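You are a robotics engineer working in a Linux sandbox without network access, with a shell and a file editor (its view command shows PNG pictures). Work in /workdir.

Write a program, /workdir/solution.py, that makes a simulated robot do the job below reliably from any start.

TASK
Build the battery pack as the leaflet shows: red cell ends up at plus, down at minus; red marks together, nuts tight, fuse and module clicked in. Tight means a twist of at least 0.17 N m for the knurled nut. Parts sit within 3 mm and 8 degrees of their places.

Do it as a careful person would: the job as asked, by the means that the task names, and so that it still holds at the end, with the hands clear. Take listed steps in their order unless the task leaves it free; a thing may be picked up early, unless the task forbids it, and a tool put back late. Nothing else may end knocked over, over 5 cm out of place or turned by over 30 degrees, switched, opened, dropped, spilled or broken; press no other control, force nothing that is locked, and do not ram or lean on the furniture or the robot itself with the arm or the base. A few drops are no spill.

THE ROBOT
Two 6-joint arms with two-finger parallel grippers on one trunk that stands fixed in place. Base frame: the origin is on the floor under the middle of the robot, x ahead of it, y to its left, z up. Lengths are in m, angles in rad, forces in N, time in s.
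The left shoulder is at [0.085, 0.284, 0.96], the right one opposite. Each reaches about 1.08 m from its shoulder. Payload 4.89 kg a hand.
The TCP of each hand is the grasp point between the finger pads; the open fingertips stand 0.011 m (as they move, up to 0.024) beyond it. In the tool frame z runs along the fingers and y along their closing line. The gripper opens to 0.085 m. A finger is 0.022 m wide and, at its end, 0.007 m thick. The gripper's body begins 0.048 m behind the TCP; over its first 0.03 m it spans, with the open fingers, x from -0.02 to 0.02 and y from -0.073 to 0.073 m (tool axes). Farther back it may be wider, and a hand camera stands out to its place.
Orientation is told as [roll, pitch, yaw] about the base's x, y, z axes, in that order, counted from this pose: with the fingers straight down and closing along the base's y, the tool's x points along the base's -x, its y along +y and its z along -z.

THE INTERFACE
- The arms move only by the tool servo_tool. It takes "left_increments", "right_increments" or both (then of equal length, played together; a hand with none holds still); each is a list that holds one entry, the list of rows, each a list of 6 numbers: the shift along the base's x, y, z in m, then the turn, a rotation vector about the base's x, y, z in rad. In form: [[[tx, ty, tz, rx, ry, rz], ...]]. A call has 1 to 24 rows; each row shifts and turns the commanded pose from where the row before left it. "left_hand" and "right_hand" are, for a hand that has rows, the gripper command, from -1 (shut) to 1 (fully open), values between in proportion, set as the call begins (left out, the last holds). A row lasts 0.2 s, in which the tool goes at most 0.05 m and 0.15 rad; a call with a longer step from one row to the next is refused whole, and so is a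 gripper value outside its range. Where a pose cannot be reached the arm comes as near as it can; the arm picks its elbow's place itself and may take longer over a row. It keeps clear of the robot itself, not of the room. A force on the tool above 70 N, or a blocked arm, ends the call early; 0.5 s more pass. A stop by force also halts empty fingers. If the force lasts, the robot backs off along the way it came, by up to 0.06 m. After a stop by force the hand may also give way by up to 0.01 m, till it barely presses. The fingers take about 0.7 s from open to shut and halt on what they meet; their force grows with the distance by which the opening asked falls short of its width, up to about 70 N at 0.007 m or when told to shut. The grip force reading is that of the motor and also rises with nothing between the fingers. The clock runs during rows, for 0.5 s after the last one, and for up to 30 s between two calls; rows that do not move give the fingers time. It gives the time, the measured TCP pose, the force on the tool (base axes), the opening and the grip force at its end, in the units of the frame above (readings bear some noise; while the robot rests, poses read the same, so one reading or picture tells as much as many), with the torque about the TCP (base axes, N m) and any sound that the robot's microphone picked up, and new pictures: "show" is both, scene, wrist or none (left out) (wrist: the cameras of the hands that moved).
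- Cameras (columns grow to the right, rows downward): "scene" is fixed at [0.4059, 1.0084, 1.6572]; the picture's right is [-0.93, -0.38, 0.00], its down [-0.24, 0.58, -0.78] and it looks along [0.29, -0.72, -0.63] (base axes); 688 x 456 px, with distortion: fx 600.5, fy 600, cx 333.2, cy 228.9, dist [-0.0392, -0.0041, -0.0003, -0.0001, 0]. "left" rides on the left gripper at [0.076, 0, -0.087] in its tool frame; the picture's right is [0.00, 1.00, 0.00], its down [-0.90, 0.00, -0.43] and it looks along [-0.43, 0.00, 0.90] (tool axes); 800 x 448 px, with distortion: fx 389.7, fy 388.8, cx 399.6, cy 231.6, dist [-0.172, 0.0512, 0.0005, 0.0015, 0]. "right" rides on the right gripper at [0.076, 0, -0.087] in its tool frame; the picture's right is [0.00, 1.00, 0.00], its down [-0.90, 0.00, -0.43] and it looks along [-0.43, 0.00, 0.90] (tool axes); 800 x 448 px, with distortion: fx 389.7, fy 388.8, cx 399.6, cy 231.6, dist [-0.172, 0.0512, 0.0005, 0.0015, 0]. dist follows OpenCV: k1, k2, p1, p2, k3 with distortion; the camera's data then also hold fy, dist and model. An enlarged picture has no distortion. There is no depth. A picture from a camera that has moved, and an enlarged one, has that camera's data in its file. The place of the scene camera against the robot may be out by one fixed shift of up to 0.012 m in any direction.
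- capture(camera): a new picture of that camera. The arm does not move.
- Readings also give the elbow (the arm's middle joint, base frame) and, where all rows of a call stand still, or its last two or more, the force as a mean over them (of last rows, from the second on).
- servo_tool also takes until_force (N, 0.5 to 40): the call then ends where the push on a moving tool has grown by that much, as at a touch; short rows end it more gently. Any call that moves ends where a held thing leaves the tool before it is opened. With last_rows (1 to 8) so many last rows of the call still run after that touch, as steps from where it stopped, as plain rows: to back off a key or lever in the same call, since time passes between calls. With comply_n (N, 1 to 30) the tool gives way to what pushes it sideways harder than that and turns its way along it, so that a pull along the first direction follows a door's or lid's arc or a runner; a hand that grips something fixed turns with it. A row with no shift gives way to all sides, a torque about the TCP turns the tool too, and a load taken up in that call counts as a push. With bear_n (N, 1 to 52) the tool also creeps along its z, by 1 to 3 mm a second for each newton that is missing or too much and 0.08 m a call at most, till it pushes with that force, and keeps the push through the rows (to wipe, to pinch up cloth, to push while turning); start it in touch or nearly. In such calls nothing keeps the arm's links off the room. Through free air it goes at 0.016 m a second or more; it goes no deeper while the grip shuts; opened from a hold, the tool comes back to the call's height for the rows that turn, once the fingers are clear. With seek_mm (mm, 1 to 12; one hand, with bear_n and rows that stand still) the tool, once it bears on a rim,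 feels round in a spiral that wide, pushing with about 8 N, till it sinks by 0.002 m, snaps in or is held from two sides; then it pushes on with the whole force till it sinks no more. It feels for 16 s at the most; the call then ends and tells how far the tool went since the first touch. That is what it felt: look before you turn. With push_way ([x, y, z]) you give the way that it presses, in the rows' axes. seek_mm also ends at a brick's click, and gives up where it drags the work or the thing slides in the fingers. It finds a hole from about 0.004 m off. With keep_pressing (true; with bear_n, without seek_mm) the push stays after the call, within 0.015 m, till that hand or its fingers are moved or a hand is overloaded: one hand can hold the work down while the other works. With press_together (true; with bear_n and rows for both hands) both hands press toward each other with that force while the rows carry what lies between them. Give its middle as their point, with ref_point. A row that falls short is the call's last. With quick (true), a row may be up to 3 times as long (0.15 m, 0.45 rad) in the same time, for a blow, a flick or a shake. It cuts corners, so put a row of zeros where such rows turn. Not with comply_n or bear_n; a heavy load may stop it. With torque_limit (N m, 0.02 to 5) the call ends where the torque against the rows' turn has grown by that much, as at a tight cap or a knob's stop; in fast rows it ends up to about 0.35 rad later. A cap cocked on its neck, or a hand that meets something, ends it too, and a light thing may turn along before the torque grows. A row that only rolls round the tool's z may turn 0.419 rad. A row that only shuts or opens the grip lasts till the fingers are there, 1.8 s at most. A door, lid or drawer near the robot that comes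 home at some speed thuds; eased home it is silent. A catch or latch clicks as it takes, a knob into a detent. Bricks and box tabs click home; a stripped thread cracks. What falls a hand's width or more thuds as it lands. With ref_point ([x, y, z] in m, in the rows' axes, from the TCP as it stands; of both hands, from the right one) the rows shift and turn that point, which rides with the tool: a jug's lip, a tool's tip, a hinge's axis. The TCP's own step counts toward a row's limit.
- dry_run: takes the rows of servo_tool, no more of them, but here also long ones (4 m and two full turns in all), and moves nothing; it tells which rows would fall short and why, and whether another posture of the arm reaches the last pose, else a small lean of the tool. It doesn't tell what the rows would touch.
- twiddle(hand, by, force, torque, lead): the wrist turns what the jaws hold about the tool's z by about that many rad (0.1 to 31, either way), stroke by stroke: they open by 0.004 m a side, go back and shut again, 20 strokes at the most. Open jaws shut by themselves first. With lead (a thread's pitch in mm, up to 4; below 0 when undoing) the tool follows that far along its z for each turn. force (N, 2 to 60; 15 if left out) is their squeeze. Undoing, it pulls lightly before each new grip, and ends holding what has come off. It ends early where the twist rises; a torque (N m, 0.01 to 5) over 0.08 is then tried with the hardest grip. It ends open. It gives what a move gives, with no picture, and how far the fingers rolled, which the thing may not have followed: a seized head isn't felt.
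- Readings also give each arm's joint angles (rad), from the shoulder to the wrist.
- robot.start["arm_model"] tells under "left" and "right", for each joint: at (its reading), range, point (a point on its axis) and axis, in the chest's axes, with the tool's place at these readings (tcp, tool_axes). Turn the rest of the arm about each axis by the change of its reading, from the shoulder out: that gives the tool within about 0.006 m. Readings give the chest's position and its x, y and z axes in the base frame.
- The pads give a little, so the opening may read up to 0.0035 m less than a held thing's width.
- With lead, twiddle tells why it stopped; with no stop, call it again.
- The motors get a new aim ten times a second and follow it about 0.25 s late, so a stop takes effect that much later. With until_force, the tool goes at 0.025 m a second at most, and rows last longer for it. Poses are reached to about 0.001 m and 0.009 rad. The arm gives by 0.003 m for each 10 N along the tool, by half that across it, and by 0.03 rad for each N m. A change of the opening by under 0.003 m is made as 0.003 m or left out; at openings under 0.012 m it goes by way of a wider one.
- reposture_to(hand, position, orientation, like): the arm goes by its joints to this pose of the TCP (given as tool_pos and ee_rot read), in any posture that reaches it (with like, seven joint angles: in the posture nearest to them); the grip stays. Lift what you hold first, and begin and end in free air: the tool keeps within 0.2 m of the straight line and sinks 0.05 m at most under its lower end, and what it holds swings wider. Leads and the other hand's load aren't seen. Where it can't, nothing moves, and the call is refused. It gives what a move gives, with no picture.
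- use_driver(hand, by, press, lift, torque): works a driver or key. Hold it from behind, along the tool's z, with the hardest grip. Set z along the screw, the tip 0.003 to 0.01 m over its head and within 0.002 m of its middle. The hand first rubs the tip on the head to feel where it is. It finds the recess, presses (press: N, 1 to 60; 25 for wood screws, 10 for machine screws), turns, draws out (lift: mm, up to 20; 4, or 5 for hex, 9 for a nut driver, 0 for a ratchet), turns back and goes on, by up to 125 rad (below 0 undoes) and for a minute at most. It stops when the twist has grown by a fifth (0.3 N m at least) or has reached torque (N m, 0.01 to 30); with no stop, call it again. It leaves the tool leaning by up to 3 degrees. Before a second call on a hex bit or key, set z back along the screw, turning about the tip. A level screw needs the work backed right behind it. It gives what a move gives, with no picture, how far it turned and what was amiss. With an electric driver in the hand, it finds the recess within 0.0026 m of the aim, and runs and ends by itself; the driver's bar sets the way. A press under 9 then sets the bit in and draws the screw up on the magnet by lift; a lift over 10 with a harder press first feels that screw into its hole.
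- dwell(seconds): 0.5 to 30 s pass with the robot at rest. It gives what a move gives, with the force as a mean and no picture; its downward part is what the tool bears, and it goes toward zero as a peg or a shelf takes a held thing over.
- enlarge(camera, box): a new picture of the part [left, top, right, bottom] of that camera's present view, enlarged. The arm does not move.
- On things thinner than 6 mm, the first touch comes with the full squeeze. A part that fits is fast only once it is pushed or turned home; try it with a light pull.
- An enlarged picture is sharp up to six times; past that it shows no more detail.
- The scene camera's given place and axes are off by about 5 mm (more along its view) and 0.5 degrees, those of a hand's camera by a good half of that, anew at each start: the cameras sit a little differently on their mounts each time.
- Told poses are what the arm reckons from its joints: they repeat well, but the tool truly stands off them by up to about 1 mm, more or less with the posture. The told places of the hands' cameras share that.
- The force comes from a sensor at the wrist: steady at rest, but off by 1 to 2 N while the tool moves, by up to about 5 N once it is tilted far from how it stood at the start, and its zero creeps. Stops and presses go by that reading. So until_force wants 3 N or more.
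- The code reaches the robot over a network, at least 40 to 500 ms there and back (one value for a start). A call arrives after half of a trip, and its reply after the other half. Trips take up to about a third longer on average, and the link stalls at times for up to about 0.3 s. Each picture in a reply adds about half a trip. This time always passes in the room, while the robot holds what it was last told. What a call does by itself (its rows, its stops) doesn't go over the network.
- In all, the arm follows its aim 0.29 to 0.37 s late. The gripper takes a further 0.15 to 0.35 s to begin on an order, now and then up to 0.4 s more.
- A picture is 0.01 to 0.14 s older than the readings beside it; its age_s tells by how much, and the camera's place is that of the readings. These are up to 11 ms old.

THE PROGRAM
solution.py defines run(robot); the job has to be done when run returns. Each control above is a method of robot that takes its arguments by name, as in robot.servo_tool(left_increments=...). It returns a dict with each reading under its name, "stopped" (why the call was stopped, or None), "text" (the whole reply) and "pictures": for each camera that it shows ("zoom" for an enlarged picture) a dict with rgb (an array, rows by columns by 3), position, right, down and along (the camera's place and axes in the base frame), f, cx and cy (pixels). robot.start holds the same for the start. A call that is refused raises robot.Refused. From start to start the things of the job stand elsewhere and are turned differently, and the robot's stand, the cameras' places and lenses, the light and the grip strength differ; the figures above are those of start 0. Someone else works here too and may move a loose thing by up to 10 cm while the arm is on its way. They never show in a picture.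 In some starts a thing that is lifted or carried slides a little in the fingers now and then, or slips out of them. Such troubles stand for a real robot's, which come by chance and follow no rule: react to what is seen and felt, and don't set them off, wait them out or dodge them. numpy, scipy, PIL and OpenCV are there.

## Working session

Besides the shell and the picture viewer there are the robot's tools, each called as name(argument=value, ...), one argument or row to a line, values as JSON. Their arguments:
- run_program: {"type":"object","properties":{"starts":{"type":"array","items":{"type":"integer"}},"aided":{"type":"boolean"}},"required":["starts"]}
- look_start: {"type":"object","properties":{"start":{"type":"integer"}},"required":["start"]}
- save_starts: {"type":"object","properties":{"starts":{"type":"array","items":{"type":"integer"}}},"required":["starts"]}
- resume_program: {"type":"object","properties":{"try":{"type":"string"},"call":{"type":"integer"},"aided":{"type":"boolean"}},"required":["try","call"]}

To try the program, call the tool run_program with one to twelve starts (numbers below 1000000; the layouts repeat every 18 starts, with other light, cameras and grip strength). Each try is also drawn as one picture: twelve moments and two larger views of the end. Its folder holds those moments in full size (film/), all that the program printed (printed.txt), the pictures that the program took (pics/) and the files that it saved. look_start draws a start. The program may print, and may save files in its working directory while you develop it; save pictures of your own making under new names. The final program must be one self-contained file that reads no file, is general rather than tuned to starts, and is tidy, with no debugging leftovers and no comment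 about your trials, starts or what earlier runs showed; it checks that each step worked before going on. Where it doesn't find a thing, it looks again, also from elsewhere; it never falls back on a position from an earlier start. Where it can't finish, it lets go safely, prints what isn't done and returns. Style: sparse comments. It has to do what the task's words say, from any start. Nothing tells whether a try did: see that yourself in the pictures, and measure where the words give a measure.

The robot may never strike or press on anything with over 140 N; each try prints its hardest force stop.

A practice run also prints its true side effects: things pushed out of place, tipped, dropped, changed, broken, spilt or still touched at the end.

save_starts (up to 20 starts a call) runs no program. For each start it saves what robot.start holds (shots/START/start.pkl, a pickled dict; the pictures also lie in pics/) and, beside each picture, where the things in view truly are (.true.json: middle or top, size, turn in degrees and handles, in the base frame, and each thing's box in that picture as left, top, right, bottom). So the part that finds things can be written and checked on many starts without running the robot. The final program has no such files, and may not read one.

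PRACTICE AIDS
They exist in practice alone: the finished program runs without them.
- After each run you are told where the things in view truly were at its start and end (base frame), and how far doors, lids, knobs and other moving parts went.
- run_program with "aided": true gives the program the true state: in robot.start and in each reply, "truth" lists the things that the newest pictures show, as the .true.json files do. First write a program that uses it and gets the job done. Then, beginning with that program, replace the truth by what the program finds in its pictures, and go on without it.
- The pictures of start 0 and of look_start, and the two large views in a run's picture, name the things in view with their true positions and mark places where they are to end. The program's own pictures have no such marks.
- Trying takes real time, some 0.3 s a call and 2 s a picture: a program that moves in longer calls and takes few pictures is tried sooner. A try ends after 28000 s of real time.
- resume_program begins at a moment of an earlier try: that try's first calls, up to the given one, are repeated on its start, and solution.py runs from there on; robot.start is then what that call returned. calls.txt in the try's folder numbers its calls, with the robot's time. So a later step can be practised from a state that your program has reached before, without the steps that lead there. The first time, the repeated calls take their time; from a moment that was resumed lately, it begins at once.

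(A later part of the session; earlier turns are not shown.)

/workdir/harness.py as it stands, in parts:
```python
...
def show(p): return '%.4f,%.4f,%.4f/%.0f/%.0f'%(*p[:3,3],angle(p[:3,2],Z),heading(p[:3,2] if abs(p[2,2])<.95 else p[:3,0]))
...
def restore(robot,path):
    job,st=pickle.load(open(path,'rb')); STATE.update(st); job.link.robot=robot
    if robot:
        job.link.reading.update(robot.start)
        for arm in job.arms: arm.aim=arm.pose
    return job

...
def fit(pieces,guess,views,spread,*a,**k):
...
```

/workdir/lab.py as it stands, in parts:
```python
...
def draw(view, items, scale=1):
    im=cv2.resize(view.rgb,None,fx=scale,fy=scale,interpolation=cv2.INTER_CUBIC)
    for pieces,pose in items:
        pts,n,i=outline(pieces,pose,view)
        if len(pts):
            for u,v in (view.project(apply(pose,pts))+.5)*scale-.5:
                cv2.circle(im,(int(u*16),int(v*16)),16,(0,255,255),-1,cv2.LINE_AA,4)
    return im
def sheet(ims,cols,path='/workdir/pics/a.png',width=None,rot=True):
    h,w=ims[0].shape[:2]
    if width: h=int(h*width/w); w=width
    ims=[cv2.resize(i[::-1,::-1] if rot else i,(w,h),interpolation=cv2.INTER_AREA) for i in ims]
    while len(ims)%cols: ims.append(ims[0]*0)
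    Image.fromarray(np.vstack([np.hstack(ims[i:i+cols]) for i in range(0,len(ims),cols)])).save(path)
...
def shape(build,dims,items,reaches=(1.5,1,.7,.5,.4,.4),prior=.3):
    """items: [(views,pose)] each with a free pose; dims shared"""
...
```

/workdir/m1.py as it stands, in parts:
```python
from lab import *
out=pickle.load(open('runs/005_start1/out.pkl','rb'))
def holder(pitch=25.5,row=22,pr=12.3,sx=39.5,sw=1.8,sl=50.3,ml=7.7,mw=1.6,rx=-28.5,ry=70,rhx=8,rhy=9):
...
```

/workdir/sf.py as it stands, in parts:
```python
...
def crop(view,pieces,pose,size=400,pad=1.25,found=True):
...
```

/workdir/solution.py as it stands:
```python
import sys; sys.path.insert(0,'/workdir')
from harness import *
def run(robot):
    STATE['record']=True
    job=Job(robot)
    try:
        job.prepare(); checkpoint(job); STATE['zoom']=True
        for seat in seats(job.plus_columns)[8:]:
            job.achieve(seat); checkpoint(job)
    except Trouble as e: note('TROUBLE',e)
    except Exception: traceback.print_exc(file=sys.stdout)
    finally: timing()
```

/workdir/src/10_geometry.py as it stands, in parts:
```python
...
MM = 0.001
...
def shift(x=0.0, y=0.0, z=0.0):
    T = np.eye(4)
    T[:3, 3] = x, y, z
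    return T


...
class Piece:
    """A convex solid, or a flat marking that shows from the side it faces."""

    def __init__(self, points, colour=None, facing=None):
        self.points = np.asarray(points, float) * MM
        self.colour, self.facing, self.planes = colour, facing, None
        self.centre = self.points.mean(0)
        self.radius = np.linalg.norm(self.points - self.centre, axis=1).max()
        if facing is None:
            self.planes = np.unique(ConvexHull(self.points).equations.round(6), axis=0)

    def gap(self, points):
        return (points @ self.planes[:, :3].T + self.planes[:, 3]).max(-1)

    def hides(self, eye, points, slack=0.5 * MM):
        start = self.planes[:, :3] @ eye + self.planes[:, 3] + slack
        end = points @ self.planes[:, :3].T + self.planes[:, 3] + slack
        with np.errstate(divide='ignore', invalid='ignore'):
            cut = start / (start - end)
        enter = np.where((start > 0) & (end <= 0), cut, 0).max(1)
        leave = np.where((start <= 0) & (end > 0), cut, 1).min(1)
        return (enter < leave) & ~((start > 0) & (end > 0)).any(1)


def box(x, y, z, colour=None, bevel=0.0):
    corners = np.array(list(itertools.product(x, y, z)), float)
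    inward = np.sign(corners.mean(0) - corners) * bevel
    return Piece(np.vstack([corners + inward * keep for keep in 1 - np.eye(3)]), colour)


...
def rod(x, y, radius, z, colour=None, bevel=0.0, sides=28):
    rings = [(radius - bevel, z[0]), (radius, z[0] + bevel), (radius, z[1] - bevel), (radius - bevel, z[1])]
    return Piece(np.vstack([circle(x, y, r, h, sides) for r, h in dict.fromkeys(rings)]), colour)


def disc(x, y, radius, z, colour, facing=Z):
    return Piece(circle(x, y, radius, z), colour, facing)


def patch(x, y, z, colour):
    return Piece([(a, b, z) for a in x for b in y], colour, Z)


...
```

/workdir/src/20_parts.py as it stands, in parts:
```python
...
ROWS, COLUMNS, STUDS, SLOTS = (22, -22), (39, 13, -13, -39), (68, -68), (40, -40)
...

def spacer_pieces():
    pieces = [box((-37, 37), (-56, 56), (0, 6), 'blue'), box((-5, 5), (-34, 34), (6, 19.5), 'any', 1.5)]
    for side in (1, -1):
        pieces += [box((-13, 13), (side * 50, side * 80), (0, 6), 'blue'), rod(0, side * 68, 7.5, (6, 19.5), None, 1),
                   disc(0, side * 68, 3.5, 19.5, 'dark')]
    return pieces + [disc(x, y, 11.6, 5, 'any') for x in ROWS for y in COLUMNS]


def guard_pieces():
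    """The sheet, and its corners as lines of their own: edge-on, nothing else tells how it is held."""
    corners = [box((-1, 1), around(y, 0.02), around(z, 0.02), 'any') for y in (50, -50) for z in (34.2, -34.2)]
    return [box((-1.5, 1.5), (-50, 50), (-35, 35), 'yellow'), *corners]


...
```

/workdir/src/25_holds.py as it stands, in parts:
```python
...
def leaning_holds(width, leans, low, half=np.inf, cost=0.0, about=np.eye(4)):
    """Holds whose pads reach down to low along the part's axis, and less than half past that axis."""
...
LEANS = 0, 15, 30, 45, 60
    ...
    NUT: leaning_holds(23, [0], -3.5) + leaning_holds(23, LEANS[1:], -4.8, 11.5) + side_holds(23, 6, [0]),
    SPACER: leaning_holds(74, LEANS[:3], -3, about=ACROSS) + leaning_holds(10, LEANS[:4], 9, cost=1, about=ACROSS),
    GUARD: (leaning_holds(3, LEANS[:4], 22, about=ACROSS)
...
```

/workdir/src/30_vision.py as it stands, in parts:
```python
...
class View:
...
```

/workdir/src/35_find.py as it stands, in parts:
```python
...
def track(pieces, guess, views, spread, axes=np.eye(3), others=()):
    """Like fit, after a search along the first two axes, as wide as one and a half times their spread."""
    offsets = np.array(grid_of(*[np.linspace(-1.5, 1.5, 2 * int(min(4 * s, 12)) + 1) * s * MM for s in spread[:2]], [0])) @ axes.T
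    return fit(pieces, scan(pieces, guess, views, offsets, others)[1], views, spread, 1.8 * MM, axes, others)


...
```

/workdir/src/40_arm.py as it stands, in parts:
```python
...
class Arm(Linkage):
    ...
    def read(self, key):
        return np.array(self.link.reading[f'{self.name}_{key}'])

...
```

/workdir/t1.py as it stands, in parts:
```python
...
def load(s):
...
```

View /workdir/pics/a.png

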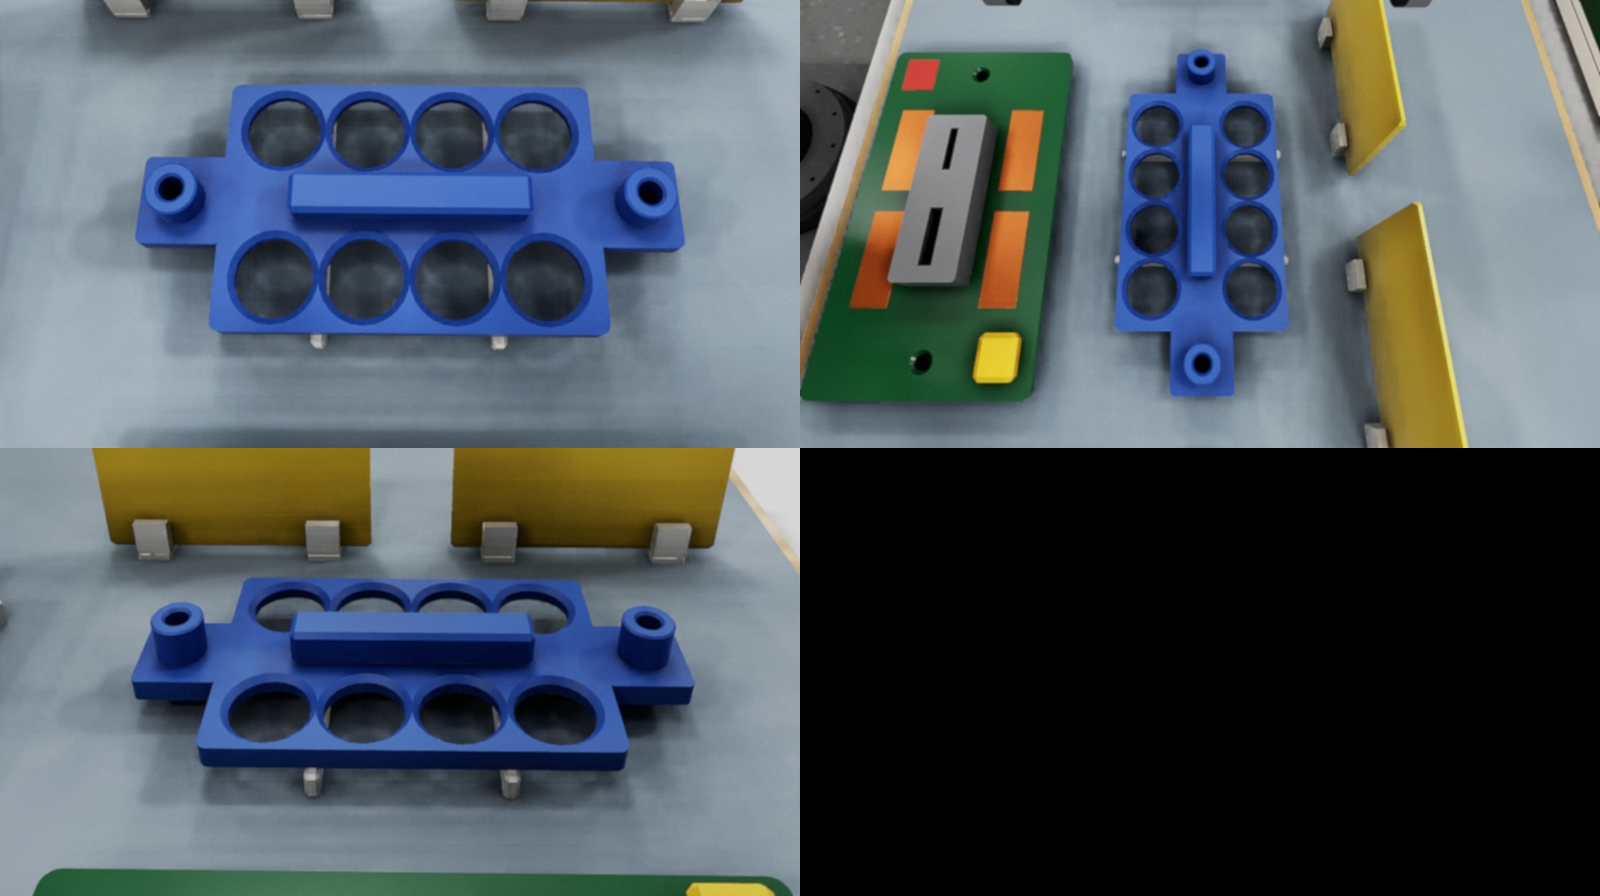

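```bash
cd /workdir && python3 - <<'E'
p='src/10_geometry.py'; s=open(p).read()
s=s.replace('''    """A convex solid, or a flat marking that shows from the side it faces."""

    def __init__(self, points, colour=None, facing=None):''','''    """A convex solid, or a flat marking that shows from the side it faces. A solid hides nothing within its slack."""

    def __init__(self, points, colour=None, facing=None, slack=0.5):''')
s=s.replace("self.colour, self.facing, self.planes = colour, facing, None","self.colour, self.facing, self.slack, self.planes = colour, facing, slack * MM, None")
s=s.replace("def hides(self, eye, points, slack=0.5 * MM):","def hides(self, eye, points):").replace("self.planes[:, 3] + slack","self.planes[:, 3] + self.slack")
s=s.replace("def box(x, y, z, colour=None, bevel=0.0):","def box(x, y, z, colour=None, bevel=0.0, slack=0.5):").replace("for keep in 1 - np.eye(3)]), colour)","for keep in 1 - np.eye(3)]), colour, slack=slack)")
open(p,'w').write(s)
s=open('harness.py').read(); s=s.replace("STATE={","Piece.slack=.0005\nSTATE={"); open('harness.py','w').write(s)
E
cat > t13.py <<'E'
from lab import *
from sf import crop
np.set_printoptions(precision=1)
d=pickle.load(open('runs/005_start1/out.pkl','rb'))
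def sp(w=37,l=56,ew=13,el=80,t=6,rw=6,rl=34,rh=20,tw=4.3,tl=32.5,br=7.5,bh=20,bore=3.6,hr=11.5,hz=4.6):
    pieces=[box((-w,w),(-l,l),(0,t),'blue',slack=1.7),box((-rw,rw),(-rl,rl),(t,rh-1.5)),patch((-tw,tw),(-tl,tl),rh,'any')]
    for s in (1,-1):
        pieces+=[box((-ew,ew),(s*l,s*el),(0,t),'blue'),box((-12.8,12.8),(s*54,s*58),(-.8,6.8)),rod(0,s*68,br,(t,bh-1),'any',1),disc(0,s*68,bore,bh-1,'dark')]
    return pieces+[disc(x,y,hr,hz,'any') for x in ROWS for y in COLUMNS]
import inspect
dims={k:v.default for k,v in inspect.signature(sp).parameters.items()}
items=[]
for h,p,_ in d['spacer']:
    v=View(p); g=shift(.785,-.26,.758)
    pose,q=track(sp(),g,[v],(5,5,5,1,1,1)); pose,q=track(sp(),pose,[v],(1,1,5,1,1,1)); print(q); items.append(([v],pose))
dims,poses=shape(sp,dims,items)
sheet([draw(vs[0],[(sp(**dims),p)]) for (vs,_),p in zip(items,poses)],2)
print([fit(sp(**dims),p,vs,(1,1,1,1,1,1),1*MM)[1] for (vs,_),p in zip(items,poses)])
E
python3 t13.py
```

```text
0.6983844637870789
0.8329165577888489
0.5861326456069946
median 0.045 {'w': 37.18, 'l': 56.2, 'ew': 13.14, 'el': 80.16, 't': 6.21, 'rw': 6.0, 'rl': 34.0, 'rh': 18.14, 'tw': 4.59, 'tl': 33.6, 'br': 7.41, 'bh': 19.67, 'bore': 3.42, 'hr': 11.24, 'hz': 4.93} [array([-0.2, -0. ,  0.2,  0.1, -4.9, -0.3]), array([-0. ,  0.1, -0.7,  4.1, -2.1, -0.7]), array([-0. ,  0. ,  0.2, -0.8, -6.3, -1.5])]
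[0.9037199020385742, 0.912373423576355, 0.9093723893165588]
```

View /workdir/pics/a.png

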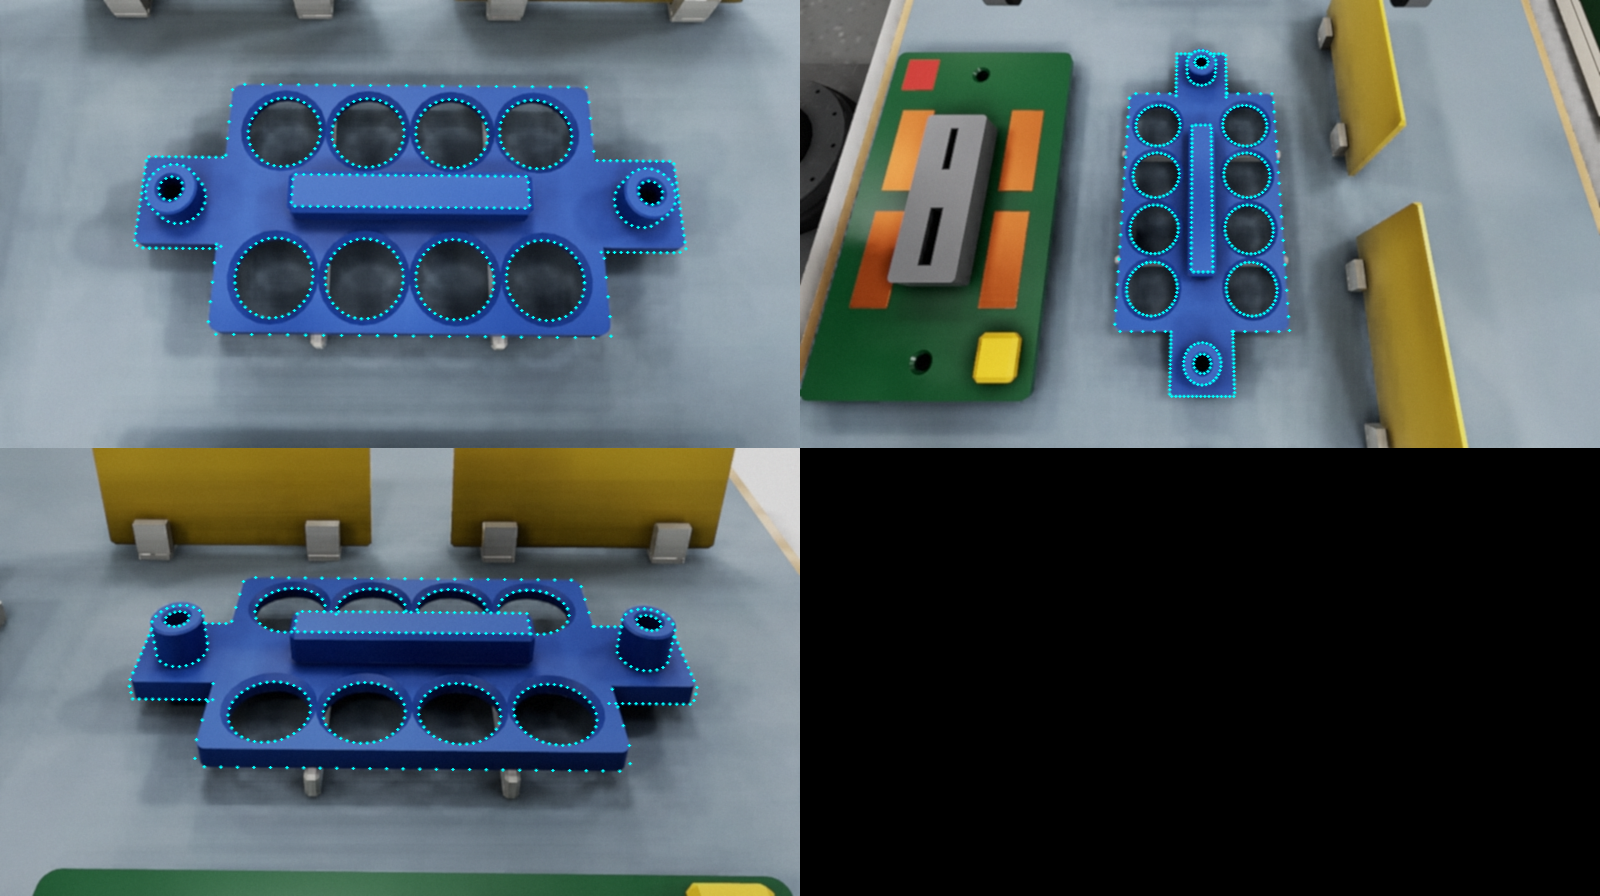

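```bash
cd /workdir && python3 - <<'E'
p='src/20_parts.py'; s=open(p).read()
a=s.index("def spacer_pieces"); b=s.index("def guard_pieces")
s=s[:a]+'''def spacer_pieces():
    pieces = [box((-37.1, 37.1), (-56.1, 56.1), (0, 6.1), 'blue', slack=1.6), box((-6, 6), (-35, 35), (5, 18), None, 1.4),
              patch((-4.6, 4.6), (-33.6, 33.6), 18, 'any')]
    for side in (1, -1):
        pieces += [box((-13.1, 13.1), (side * 56, side * 80.1), (0, 6.1), 'blue'), box((-13, 13), (side * 54, side * 58), (-0.7, 6.8)),
                   rod(0, side * 68, 7.4, (6, 19), 'any', 1), disc(0, side * 68, 3.4, 18.7, 'dark')]
    return pieces + [disc(x, y, 11.25, 4.8, 'any') for x in ROWS for y in COLUMNS]


'''+s[b:]
open(p,'w').write(s)
p='src/25_holds.py'; s=open(p).read()
s=s.replace("leaning_holds(10, LEANS[:4], 9, cost=1","leaning_holds(12, LEANS[:4], 8, cost=1")
open(p,'w').write(s)
E
cat > t14.py <<'E'
from lab import *
from sf import crop
np.set_printoptions(precision=1)
d=pickle.load(open('runs/005_start1/out.pkl','rb')); job=restore(None,'runs/012_start1/ck87.pkl')
ims=[]; out={}
for name in ('fuse','module'):
    th=[t for t in job.loose if t.part.name==name][0]; out[name]=[]
    for h,p,_ in d[name]:
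        arm=job.arms[h=='right']; v=View(p,arm.correction)
        pose,q=track(th.part.pieces,th.pose,[v],(3,3,1,3,3,3)); pose,q=fit(th.part.pieces,pose,[v],(1,1,1,5,5,3),1.5*MM); print(name,round(q,2),show(pose)); ims.append(crop(v,th.part.pieces,pose)); out[name].append(([v],pose))
pickle.dump(out,open('/tmp/blades.pkl','wb'))
sheet(ims[:4]+ims[5:],4)
E
python3 t14.py
```

```text
fuse 0.8 0.7596,0.2969,0.7551/90/-170
fuse 0.93 0.7588,0.2970,0.7551/91/-169
fuse 0.87 0.7585,0.2966,0.7550/90/-170
fuse 0.81 0.7581,0.2970,0.7551/90/-169
fuse 0.68 0.7585,0.2959,0.7550/91/-170
module 0.91 0.6651,-0.0328,0.7554/91/-7
module 0.79 0.6645,-0.0320,0.7554/89/-7
module 0.65 0.6646,-0.0331,0.7554/90/-7
module 0.59 0.6657,-0.0331,0.7555/91/-6
```

View /workdir/pics/a.png

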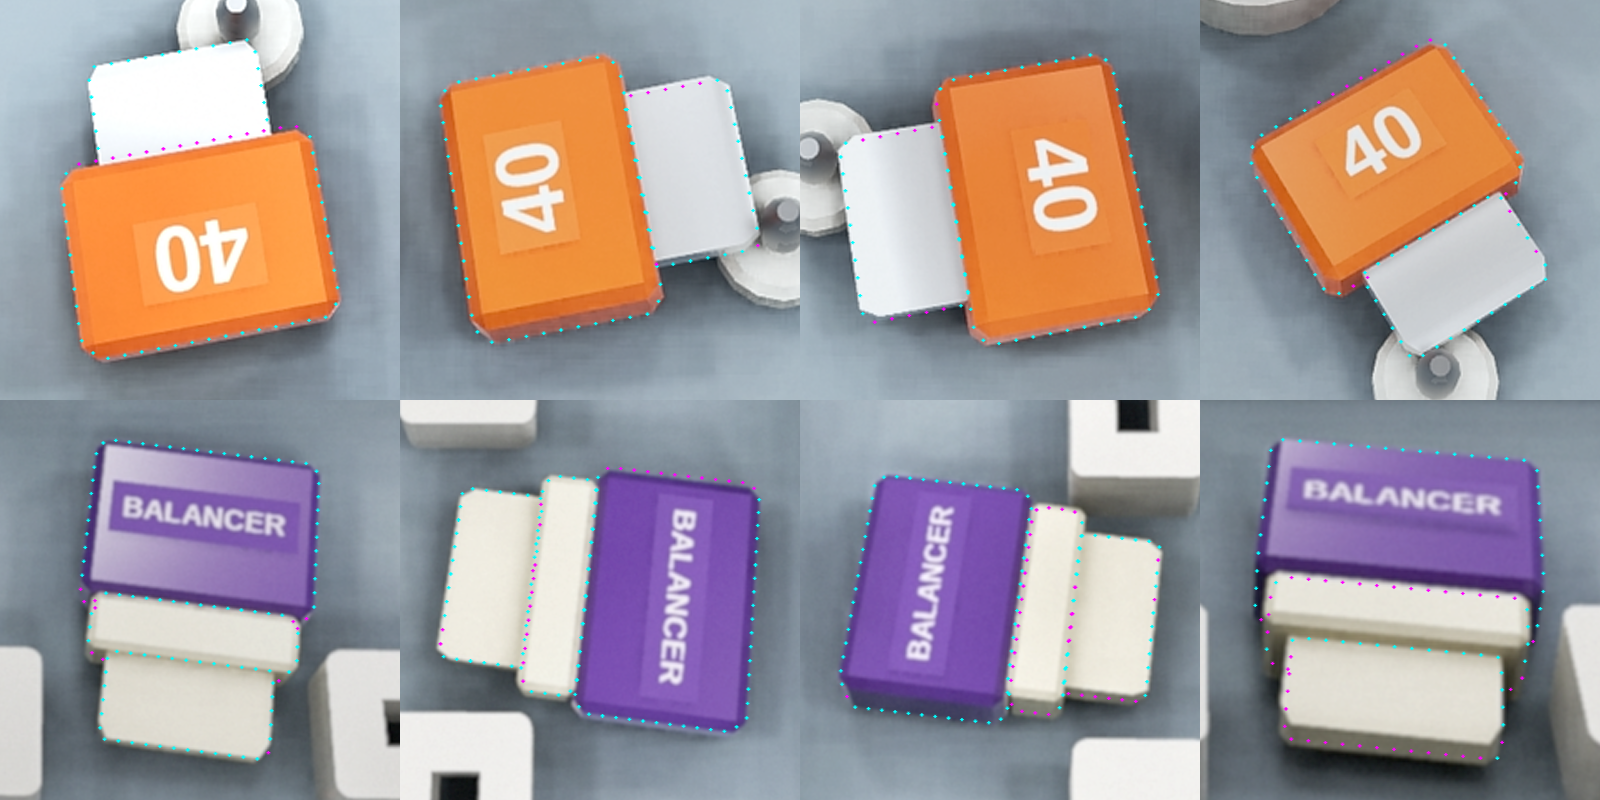

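```bash
cd /workdir && wc -l src/*.py harness.py lab.py solution.py && cat src/10_geometry.py src/20_parts.py src/25_holds.py
```

```text
  131 src/10_geometry.py
  160 src/20_parts.py
   55 src/25_holds.py
  176 src/30_vision.py
  266 src/35_find.py
  112 src/38_reach.py
  161 src/40_arm.py
  145 src/45_plan.py
  158 src/50_bench.py
  287 src/60_job.py
   64 harness.py
   83 lab.py
   12 solution.py
 1810 total
"""Builds the battery pack: cells, sleeves, spacer, guards, contact plate, nuts, fuse and module."""
import copy
import functools
import itertools
from collections import namedtuple

import cv2
import numpy as np
from scipy import ndimage
from scipy.spatial import ConvexHull, cKDTree
from scipy.spatial.transform import Rotation

MM = 0.001
X, Y, Z = np.eye(3)
HANDS = ('left', 'right')


# ---------------------------------------------------------------- poses (4 x 4 matrices)

def unit(v):
    return v / np.linalg.norm(v)


def shift(x=0.0, y=0.0, z=0.0):
    T = np.eye(4)
    T[:3, 3] = x, y, z
    return T


def turn(axis, degrees):
    T = np.eye(4)
    T[:3, :3] = Rotation.from_rotvec(np.radians(degrees) * np.asarray(axis, float)).as_matrix()
    return T


def frame(origin, x, z):
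    T = np.eye(4)
    T[:3, 2] = unit(z)
    T[:3, 1] = unit(np.cross(z, x))
    T[:3, 0] = np.cross(T[:3, 1], T[:3, 2])
    T[:3, 3] = origin
    return T


def inverse(T):
    out = np.eye(4)
    out[:3, :3] = T[:3, :3].T
    out[:3, 3] = -T[:3, :3].T @ T[:3, 3]
    return out


def apply(T, points):
    return points @ T[:3, :3].T + T[:3, 3]


def nudge(T, step):
    """T shifted by step[:3] and turned about its own origin by step[3:], both in the outer axes."""
    out = T.copy()
    out[:3, :3] = Rotation.from_rotvec(step[3:]).as_matrix() @ T[:3, :3]
    out[:3, 3] += step[:3]
    return out


def between(A, B):
    return np.r_[B[:3, 3] - A[:3, 3], Rotation.from_matrix(B[:3, :3] @ A[:3, :3].T).as_rotvec()]


def distance(A, B):
    return np.linalg.norm(A[:3, 3] - B[:3, 3])


def angle(a, b):
    return np.degrees(np.arccos(np.clip(unit(a) @ unit(b), -1, 1)))


def heading(v):
    return np.degrees(np.arctan2(v[1], v[0]))


# ---------------------------------------------------------------- shapes (sizes in mm)

class Piece:
    """A convex solid, or a flat marking that shows from the side it faces. A solid hides nothing within its slack."""

    def __init__(self, points, colour=None, facing=None, slack=0.5):
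        self.points = np.asarray(points, float) * MM
        self.colour, self.facing, self.slack, self.planes = colour, facing, slack * MM, None
        self.centre = self.points.mean(0)
        self.radius = np.linalg.norm(self.points - self.centre, axis=1).max()
        if facing is None:
            self.planes = np.unique(ConvexHull(self.points).equations.round(6), axis=0)

    def gap(self, points):
        return (points @ self.planes[:, :3].T + self.planes[:, 3]).max(-1)

    def hides(self, eye, points):
        start = self.planes[:, :3] @ eye + self.planes[:, 3] + self.slack
        end = points @ self.planes[:, :3].T + self.planes[:, 3] + self.slack
        with np.errstate(divide='ignore', invalid='ignore'):
            cut = start / (start - end)
        enter = np.where((start > 0) & (end <= 0), cut, 0).max(1)
        leave = np.where((start <= 0) & (end > 0), cut, 1).min(1)
        return (enter < leave) & ~((start > 0) & (end > 0)).any(1)


def box(x, y, z, colour=None, bevel=0.0, slack=0.5):
    corners = np.array(list(itertools.product(x, y, z)), float)
    inward = np.sign(corners.mean(0) - corners) * bevel
    return Piece(np.vstack([corners + inward * keep for keep in 1 - np.eye(3)]), colour, slack=slack)


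def circle(x, y, radius, z, sides=28):
    a = np.arange(sides) * 2 * np.pi / sides
    return np.c_[x + radius * np.cos(a), y + radius * np.sin(a), np.full(sides, z)]


def rod(x, y, radius, z, colour=None, bevel=0.0, sides=28):
    rings = [(radius - bevel, z[0]), (radius, z[0] + bevel), (radius, z[1] - bevel), (radius - bevel, z[1])]
    return Piece(np.vstack([circle(x, y, r, h, sides) for r, h in dict.fromkeys(rings)]), colour)


def disc(x, y, radius, z, colour, facing=Z):
    return Piece(circle(x, y, radius, z), colour, facing)


def patch(x, y, z, colour):
    return Piece([(a, b, z) for a in x for b in y], colour, Z)


def around(middle, half):
    return middle - half, middle + half


# ---------------------------------------------------------------- the kit (mm; the holder's top middle is the pack's origin)

MAT, TABLE = -28, -38
BOARD = (-179, 200), (-380, 380)
BENCH = (-195, 215), (-520, 560)
ROWS, COLUMNS, STUDS, SLOTS = (22, -22), (39, 13, -13, -39), (68, -68), (40, -40)
PLUS_COLUMNS = 39, -13


def surface(pieces, spacing=3 * MM):
    points = []
    for piece in pieces:
        if piece.planes is None:
            continue
        low, high = piece.points.min(0), piece.points.max(0)
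        grid = np.stack(np.meshgrid(*[np.linspace(a, b, int((b - a) / spacing) + 2) for a, b in zip(low, high)]), -1).reshape(-1, 3)
        gap = piece.gap(grid)
        grid, gap = grid[np.abs(gap) < spacing * 0.6], gap[np.abs(gap) < spacing * 0.6]
        normal = piece.planes[(grid @ piece.planes[:, :3].T + piece.planes[:, 3]).argmax(1), :3]
        points.append(grid - normal * gap[:, None])
    return np.vstack(points)


class Part:
    """pieces: its model. rests: how it may be found lying. settings: how it may be set down.
    probes: (colour, points) to find it by. twins: the turns that leave it looking the same."""

    def __init__(self, name, pieces, rests=(), settings=(), probes=(), twins=(np.eye(4),), round_=False):
        self.name, self.pieces, self.rests, self.settings = name, pieces, rests, settings
        self.twins, self.round = list(twins), round_
        self.probes = [(colour, np.array(points, float) * MM) for colour, points in probes]
        self.cloud = surface(pieces)
        self.corners = self.cloud[ConvexHull(self.cloud).vertices]
        self.radius = np.linalg.norm(self.cloud, axis=1).max()


def grid_of(x, y, z):
    return list(itertools.product(x, y, z))


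def rest(height, tilt=0):
    return shift(z=height * MM) @ turn(Y, tilt)


def bored(radius, half, bore):
    ends = [(half, Z), (-half, -Z)]
    return ([rod(0, 0, radius, (-half, half), 'any', 0.8)] + [disc(0, 0, radius - 0.7, z, 'any', way) for z, way in ends]
            + [disc(0, 0, bore, z, 'dark', way) for z, way in ends])


def holder_pieces():
    pieces = [box((-47, 47), (-82, 82), (MAT, 0)), patch((-47, 47), (-82, 82), 0, 'any'), patch((-38, -22), (61, 79), 0, 'red')]
    pieces += [rod(0, y, 3, (0, 60), sides=12) for y in STUDS]
    pieces += [patch(around(x, 1.75), (-50.2, 50.2), 0, 'dark') for x in SLOTS]
    pieces += [disc(x, y, 12, 0, 'dark') for x in ROWS for y in COLUMNS]
    pieces += [patch((-1.8, 1.8), around(y, 7.6), 0, 'light') for y in COLUMNS]
    return pieces + [patch(x, around(y, 1.8), 0, 'light') for y in PLUS_COLUMNS for x in ((-7.6, -1.8), (1.8, 7.6))]


def fitting_pieces():
    pieces = [rod(x, y, 15.8, (MAT, MAT + 12), sides=12) for x in (-70, -130) for y in (155, 210, 265, 320)]
    for y in (155, 215, 270, 320):
        pieces += [rod(-5, y, 7.8, (MAT, MAT + 4), sides=12), rod(-5, y, 2.4, (MAT, MAT + 14), sides=6)]
    pieces += [box((-136, -114), around(y, half), (MAT, MAT + 14)) for y, half in ((40, 20), (-40, 22))]
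    pieces += [box((-38, 38), around(y, 4.5), (MAT, MAT + 10)) for y in (87, -87)]
    pieces += [box(around(x, 4.5), (-64, 64), (MAT, MAT + 10)) for x in (52, -52)]
    pieces += [box(x, around(y, 2), (MAT, MAT + 8)) for x in ((-35, 45), (-152, -72)) for y in (-205, -255)]
    return pieces + [box((73, 87), around(y + d, 6), (MAT, MAT + 14)) for y in (-165, -295) for d in (-33, 33)]


def plate_pieces():
    pieces = [box((-47, 47), (-82, 82), (0, 5), 'green'), box((-14.2, 14.2), (-38, 38), (5, 20)),
              patch((-14.2, 14.2), (-38, 38), 20, 'any'), box((25, 41), (-75, -57), (5, 12.5), 'yellow', 1.5),
              patch((-40, -24), (59, 77), 5, 'red'), patch((-1.6, 1.6), around(21, 10.15), 20, 'dark'),
              patch((-2.55, 2.55), around(-19, 12.15), 20, 'dark')]
    return pieces + [patch(around(x, 8.1), around(y, 21.1), 5, 'orange') for x in (28, -28) for y in (26, -26)]


def spacer_pieces():
    pieces = [box((-37.1, 37.1), (-56.1, 56.1), (0, 6.1), 'blue', slack=1.6), box((-6, 6), (-35, 35), (5, 18), None, 1.4),
              patch((-4.6, 4.6), (-33.6, 33.6), 18, 'any')]
    for side in (1, -1):
        pieces += [box((-13.1, 13.1), (side * 56, side * 80.1), (0, 6.1), 'blue'), box((-13, 13), (side * 54, side * 58), (-0.7, 6.8)),
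                   rod(0, side * 68, 7.4, (6, 19), 'any', 1), disc(0, side * 68, 3.4, 18.7, 'dark')]
    return pieces + [disc(x, y, 11.25, 4.8, 'any') for x in ROWS for y in COLUMNS]


def guard_pieces():
    """The sheet, and its corners as lines of their own: edge-on, nothing else tells how it is held."""
    corners = [box((-1, 1), around(y, 0.02), around(z, 0.02), 'any') for y in (50, -50) for z in (34.2, -34.2)]
    return [box((-1.5, 1.5), (-50, 50), (-35, 35), 'yellow'), *corners]


HALF_TURN = np.eye(4), turn(Z, 180)
ROUND = [turn(Z, a) for a in range(0, 360, 15)]
ROUND_AND_OVER = ROUND + [T @ turn(X, 180) for T in ROUND]

FITTINGS = Part('fittings', fitting_pieces())
HOLDER = Part('holder', holder_pieces(), [rest(-MAT)], (),
              [('red', grid_of((-34, -26), (65, 75), [0])), ('dark', grid_of((-34, 0, 34), (-75, -58, 56), [0])),
               ('light', grid_of([0], COLUMNS, [0]))])
CELL = Part('cell', [rod(0, 0, 10.7, (25.8, 34), 'red', 0.8), rod(0, 0, 10.7, (-25.8, 25.8), 'green'), rod(0, 0, 10.7, (-34.8, -25.8), 'any', 0.8),
                     rod(0, 0, 4.1, (34, 35.1), 'light'), disc(0, 0, 7.8, -35.2, 'light', -Z)],
            [rest(35), rest(10.5, 90), rest(35, 180)], [rest(35), rest(10.5, 90), rest(35, 180)],
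            [('cell', grid_of([0], [0], (20, 8, -8, -20))), ('red', circle(0, 0, 6.5, 32, 6))], ROUND, True)
SLEEVE = Part('sleeve', bored(7.5, 13, 3.7), [rest(13), rest(7.5, 90)], [rest(13), rest(7.5, 90)], (), ROUND_AND_OVER, True)
NUT = Part('nut', bored(11.5, 6, 3.2), [rest(6), rest(11.5, 90), rest(10, 22), rest(10, 42)], [rest(6), rest(11.5, 90)], (), ROUND_AND_OVER, True)
SPACER = Part('spacer', spacer_pieces(), [rest(6)], [rest(0)],
              [('blue', grid_of([0], (-76, -50, -25, 0, 25, 50, 76), [6]) + grid_of((-32, 32), (-52, -26, 0, 26, 52), [6])),
               ('not blue', grid_of((-22, 22), (-68, -39, -13, 13, 39, 68), [6]))], HALF_TURN)
GUARD = Part('guard', guard_pieces(), [rest(38), rest(1.5, 90)], [rest(1.5, 90)],
             [('yellow', grid_of([0], (-45, -15, 15, 45), (-15, 8, 31))),
              ('not yellow', grid_of([0], (-56, 56), (-15, 8, 31)) + grid_of([0], (-30, 0, 30), (-42, 42)))],
             [A @ B for A in HALF_TURN for B in (np.eye(4), turn(X, 180))])
PLATE = Part('plate', plate_pieces(), [rest(7)], [rest(0)],
             [('green', grid_of((-42, -12, 12), (-76, -54), [5]) + grid_of((-12, 12, 42), (54, 76), [5]) + grid_of((-42, 42), (-25, 0, 25), [5])),
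              ('orange', grid_of((-30, 30), (-42, -12, 12, 42), [5])), ('red', grid_of((-35, -29), (64, 72), [5]))])
FUSE = Part('fuse', [box((-4.75, 4.75), (-14.5, 14.5), (0, 21), 'orange', 1.5), box((-1.4, 1.4), (-10, 10), (-12, 0), 'any', 0.5)],
            [rest(4.75, 90)], [rest(4.75, 90)],
            [('orange', grid_of([0], (-11.5, 11.5), (3, 10.5, 18))), ('pale', grid_of([0], (-6, 0, 6), (-5, -9))),
             ('not orange', grid_of([0], (-20, 20), (4, 17)) + grid_of([0], (-9, 9), (-6, 26)))])
MODULE = Part('module', [box((-6, 6), (-17, 17), (8, 32), 'purple', 1.5), box((-5, 5), (-15, 15), (0, 8), 'any', 1.5),
                         box((-2.35, 2.35), (-12, 12), (-12, 0), 'any', 0.5)],
              [rest(6, 90)], [rest(6, 90)],
              [('purple', grid_of([0], (-14, 14), (11, 20, 29))), ('pale', grid_of([0], (-8, 0, 8), (2, -8))),
               ('not purple', grid_of([0], (-23, 23), (12, 28)) + grid_of([0], (-10, 10), (1, 38)))])


# ---------------------------------------------------------------- the gripper

OPEN = 85


def fingertip(opening):
    return 0.0243 - 0.0572 * (1 - np.sqrt(1 - ((opening / 2 - 0.005) / 0.0572) ** 2))


def gripper_boxes(opening, shut_to=None):
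    """Boxes (low and high corners, tool frame) round the hand while its opening goes to shut_to."""
    wide, narrow = opening / MM / 2, (opening if shut_to is None else shut_to) / MM / 2
    tip, back = fingertip(2 * narrow * MM) / MM, fingertip(opening) / MM
    finger = [(11, narrow, wide + 7, back - 38, tip), (8, narrow + 7, wide + 13, back - 38, tip - 5),
              (19.5, narrow, wide + 14, back - 52, tip - 38), (14, narrow + 13, wide + 31, back - 56, tip - 37),
              (19.5, 0.75 * narrow, max(wide + 32, 50), back - 70, tip - 54)]
    boxes = [((-x, min(s * a, s * b), z0), (x, max(s * a, s * b), z1)) for x, a, b, z0, z1 in finger for s in (1, -1)]
    boxes += [((-20, -64 - wide / 4, -100), (20, 64 + wide / 4, -48)), ((-38, -38, -170), (38, 38, -98)),
              ((-58, -17, -121), (-30, 17, -83)), ((30, -15, -126), (100, 15, -80))]
    return np.array(boxes) * MM


def finger_pieces(opening):
    return [box(*(corners / MM + [[-0.7], [0.7]]).T) for corners in gripper_boxes(opening)[:10]]


def finger_strips(opening):
    """The grey flanks of the fingertips, which face the hand's camera."""
    half, tip = opening / MM / 2, fingertip(opening) / MM
    return [Piece(grid_of([10.8], (side * (half + 1.8), side * (half + 6.95)), (tip - 35.4, tip - 1.3)), 'light', X) for side in (1, -1)]


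@functools.cache
def hand_cloud(opening, shut_to):
    boxes = gripper_boxes(opening * MM, shut_to * MM)
    points = [surface([box(*(corners / MM).T)], 4 * MM) for corners in boxes]
    return np.vstack(points).astype(np.float32)


class Hold:
    """A way to hold a part: the tool's pose in its frame, leaning about the closing line."""

    def __init__(self, width, lean, x, z, cost=0.0, over=False, about=np.eye(4), passing=False):
        self.width, self.lean, self.passing = width, lean, passing
        self.cost = cost + (lean / 60) ** 2 * (not passing)
        self.pose = (about @ shift(x * MM, 0, z * MM) @ turn(Y, 180 - lean) @ turn(Z, 180 * over)
                     @ shift(z=-fingertip(width * MM)))


def leaning_holds(width, leans, low, half=np.inf, cost=0.0, about=np.eye(4)):
    """Holds whose pads reach down to low along the part's axis, and less than half past that axis."""
    holds = []
    for lean in leans:
        sin, cos = np.sin(np.radians(lean)), np.cos(np.radians(lean))
        x = 6 * sin if lean < 40 else min(6 * sin, half - 1.3 - 11 * cos)
        holds += [Hold(width, lean, x, low + 11 * abs(sin), cost, over, about) for over in (False, True)]
    return holds


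def side_holds(width, x, heights, cost=1.0, passing=False):
    return [Hold(width, 90, x, z, cost + abs(z) / 50, over, passing=passing) for z in heights for over in (False, True)]


def blade_holds(width, half, middle):
    holds = side_holds(width, half - 1.3, [middle - 3])
    for lean, over in itertools.product((30, 45, 60), (False, True)):
        sin, cos = np.sin(np.radians(lean)), np.cos(np.radians(lean))
        holds.append(Hold(width, lean, half - 1.1 - 11 * cos, middle + (lean - 45) / 5 - 11 * sin, 0, over))
    return holds


ACROSS, FLIPPED = turn(Z, 90), turn(X, 180)
LEANS = 0, 15, 30, 45, 60
HOLDS = {
    CELL: (leaning_holds(21, LEANS, 15, 10.5) + leaning_holds(21, LEANS, 15, 10.5, about=FLIPPED)
           + side_holds(21, 6, [0], passing=True) + side_holds(21, 6, [-23, 23])),
    SLEEVE: leaning_holds(15, LEANS[:2], -2, 7.5) + leaning_holds(15, LEANS[2:], -7, 7.5) + side_holds(15, 5, [0]),
    NUT: leaning_holds(23, [0], -3.5) + leaning_holds(23, LEANS[1:], -4.8, 11.5) + side_holds(23, 6, [0]),
    SPACER: leaning_holds(74, LEANS[:3], -3, about=ACROSS) + leaning_holds(12, LEANS[:4], 8, cost=1, about=ACROSS),
    GUARD: (leaning_holds(3, LEANS[:4], 22, about=ACROSS)
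            + [Hold(70, 0, y, 0.5, 1, over, turn(Y, 90) @ ACROSS, True) for y in (-32, 32) for over in (False, True)]),
    PLATE: leaning_holds(28.4, (0, 15, -15, 30, -30, 45, -45), 7, about=ACROSS),
    FUSE: blade_holds(29, 4.75, 13),
    MODULE: blade_holds(34, 6, 25),
}
```

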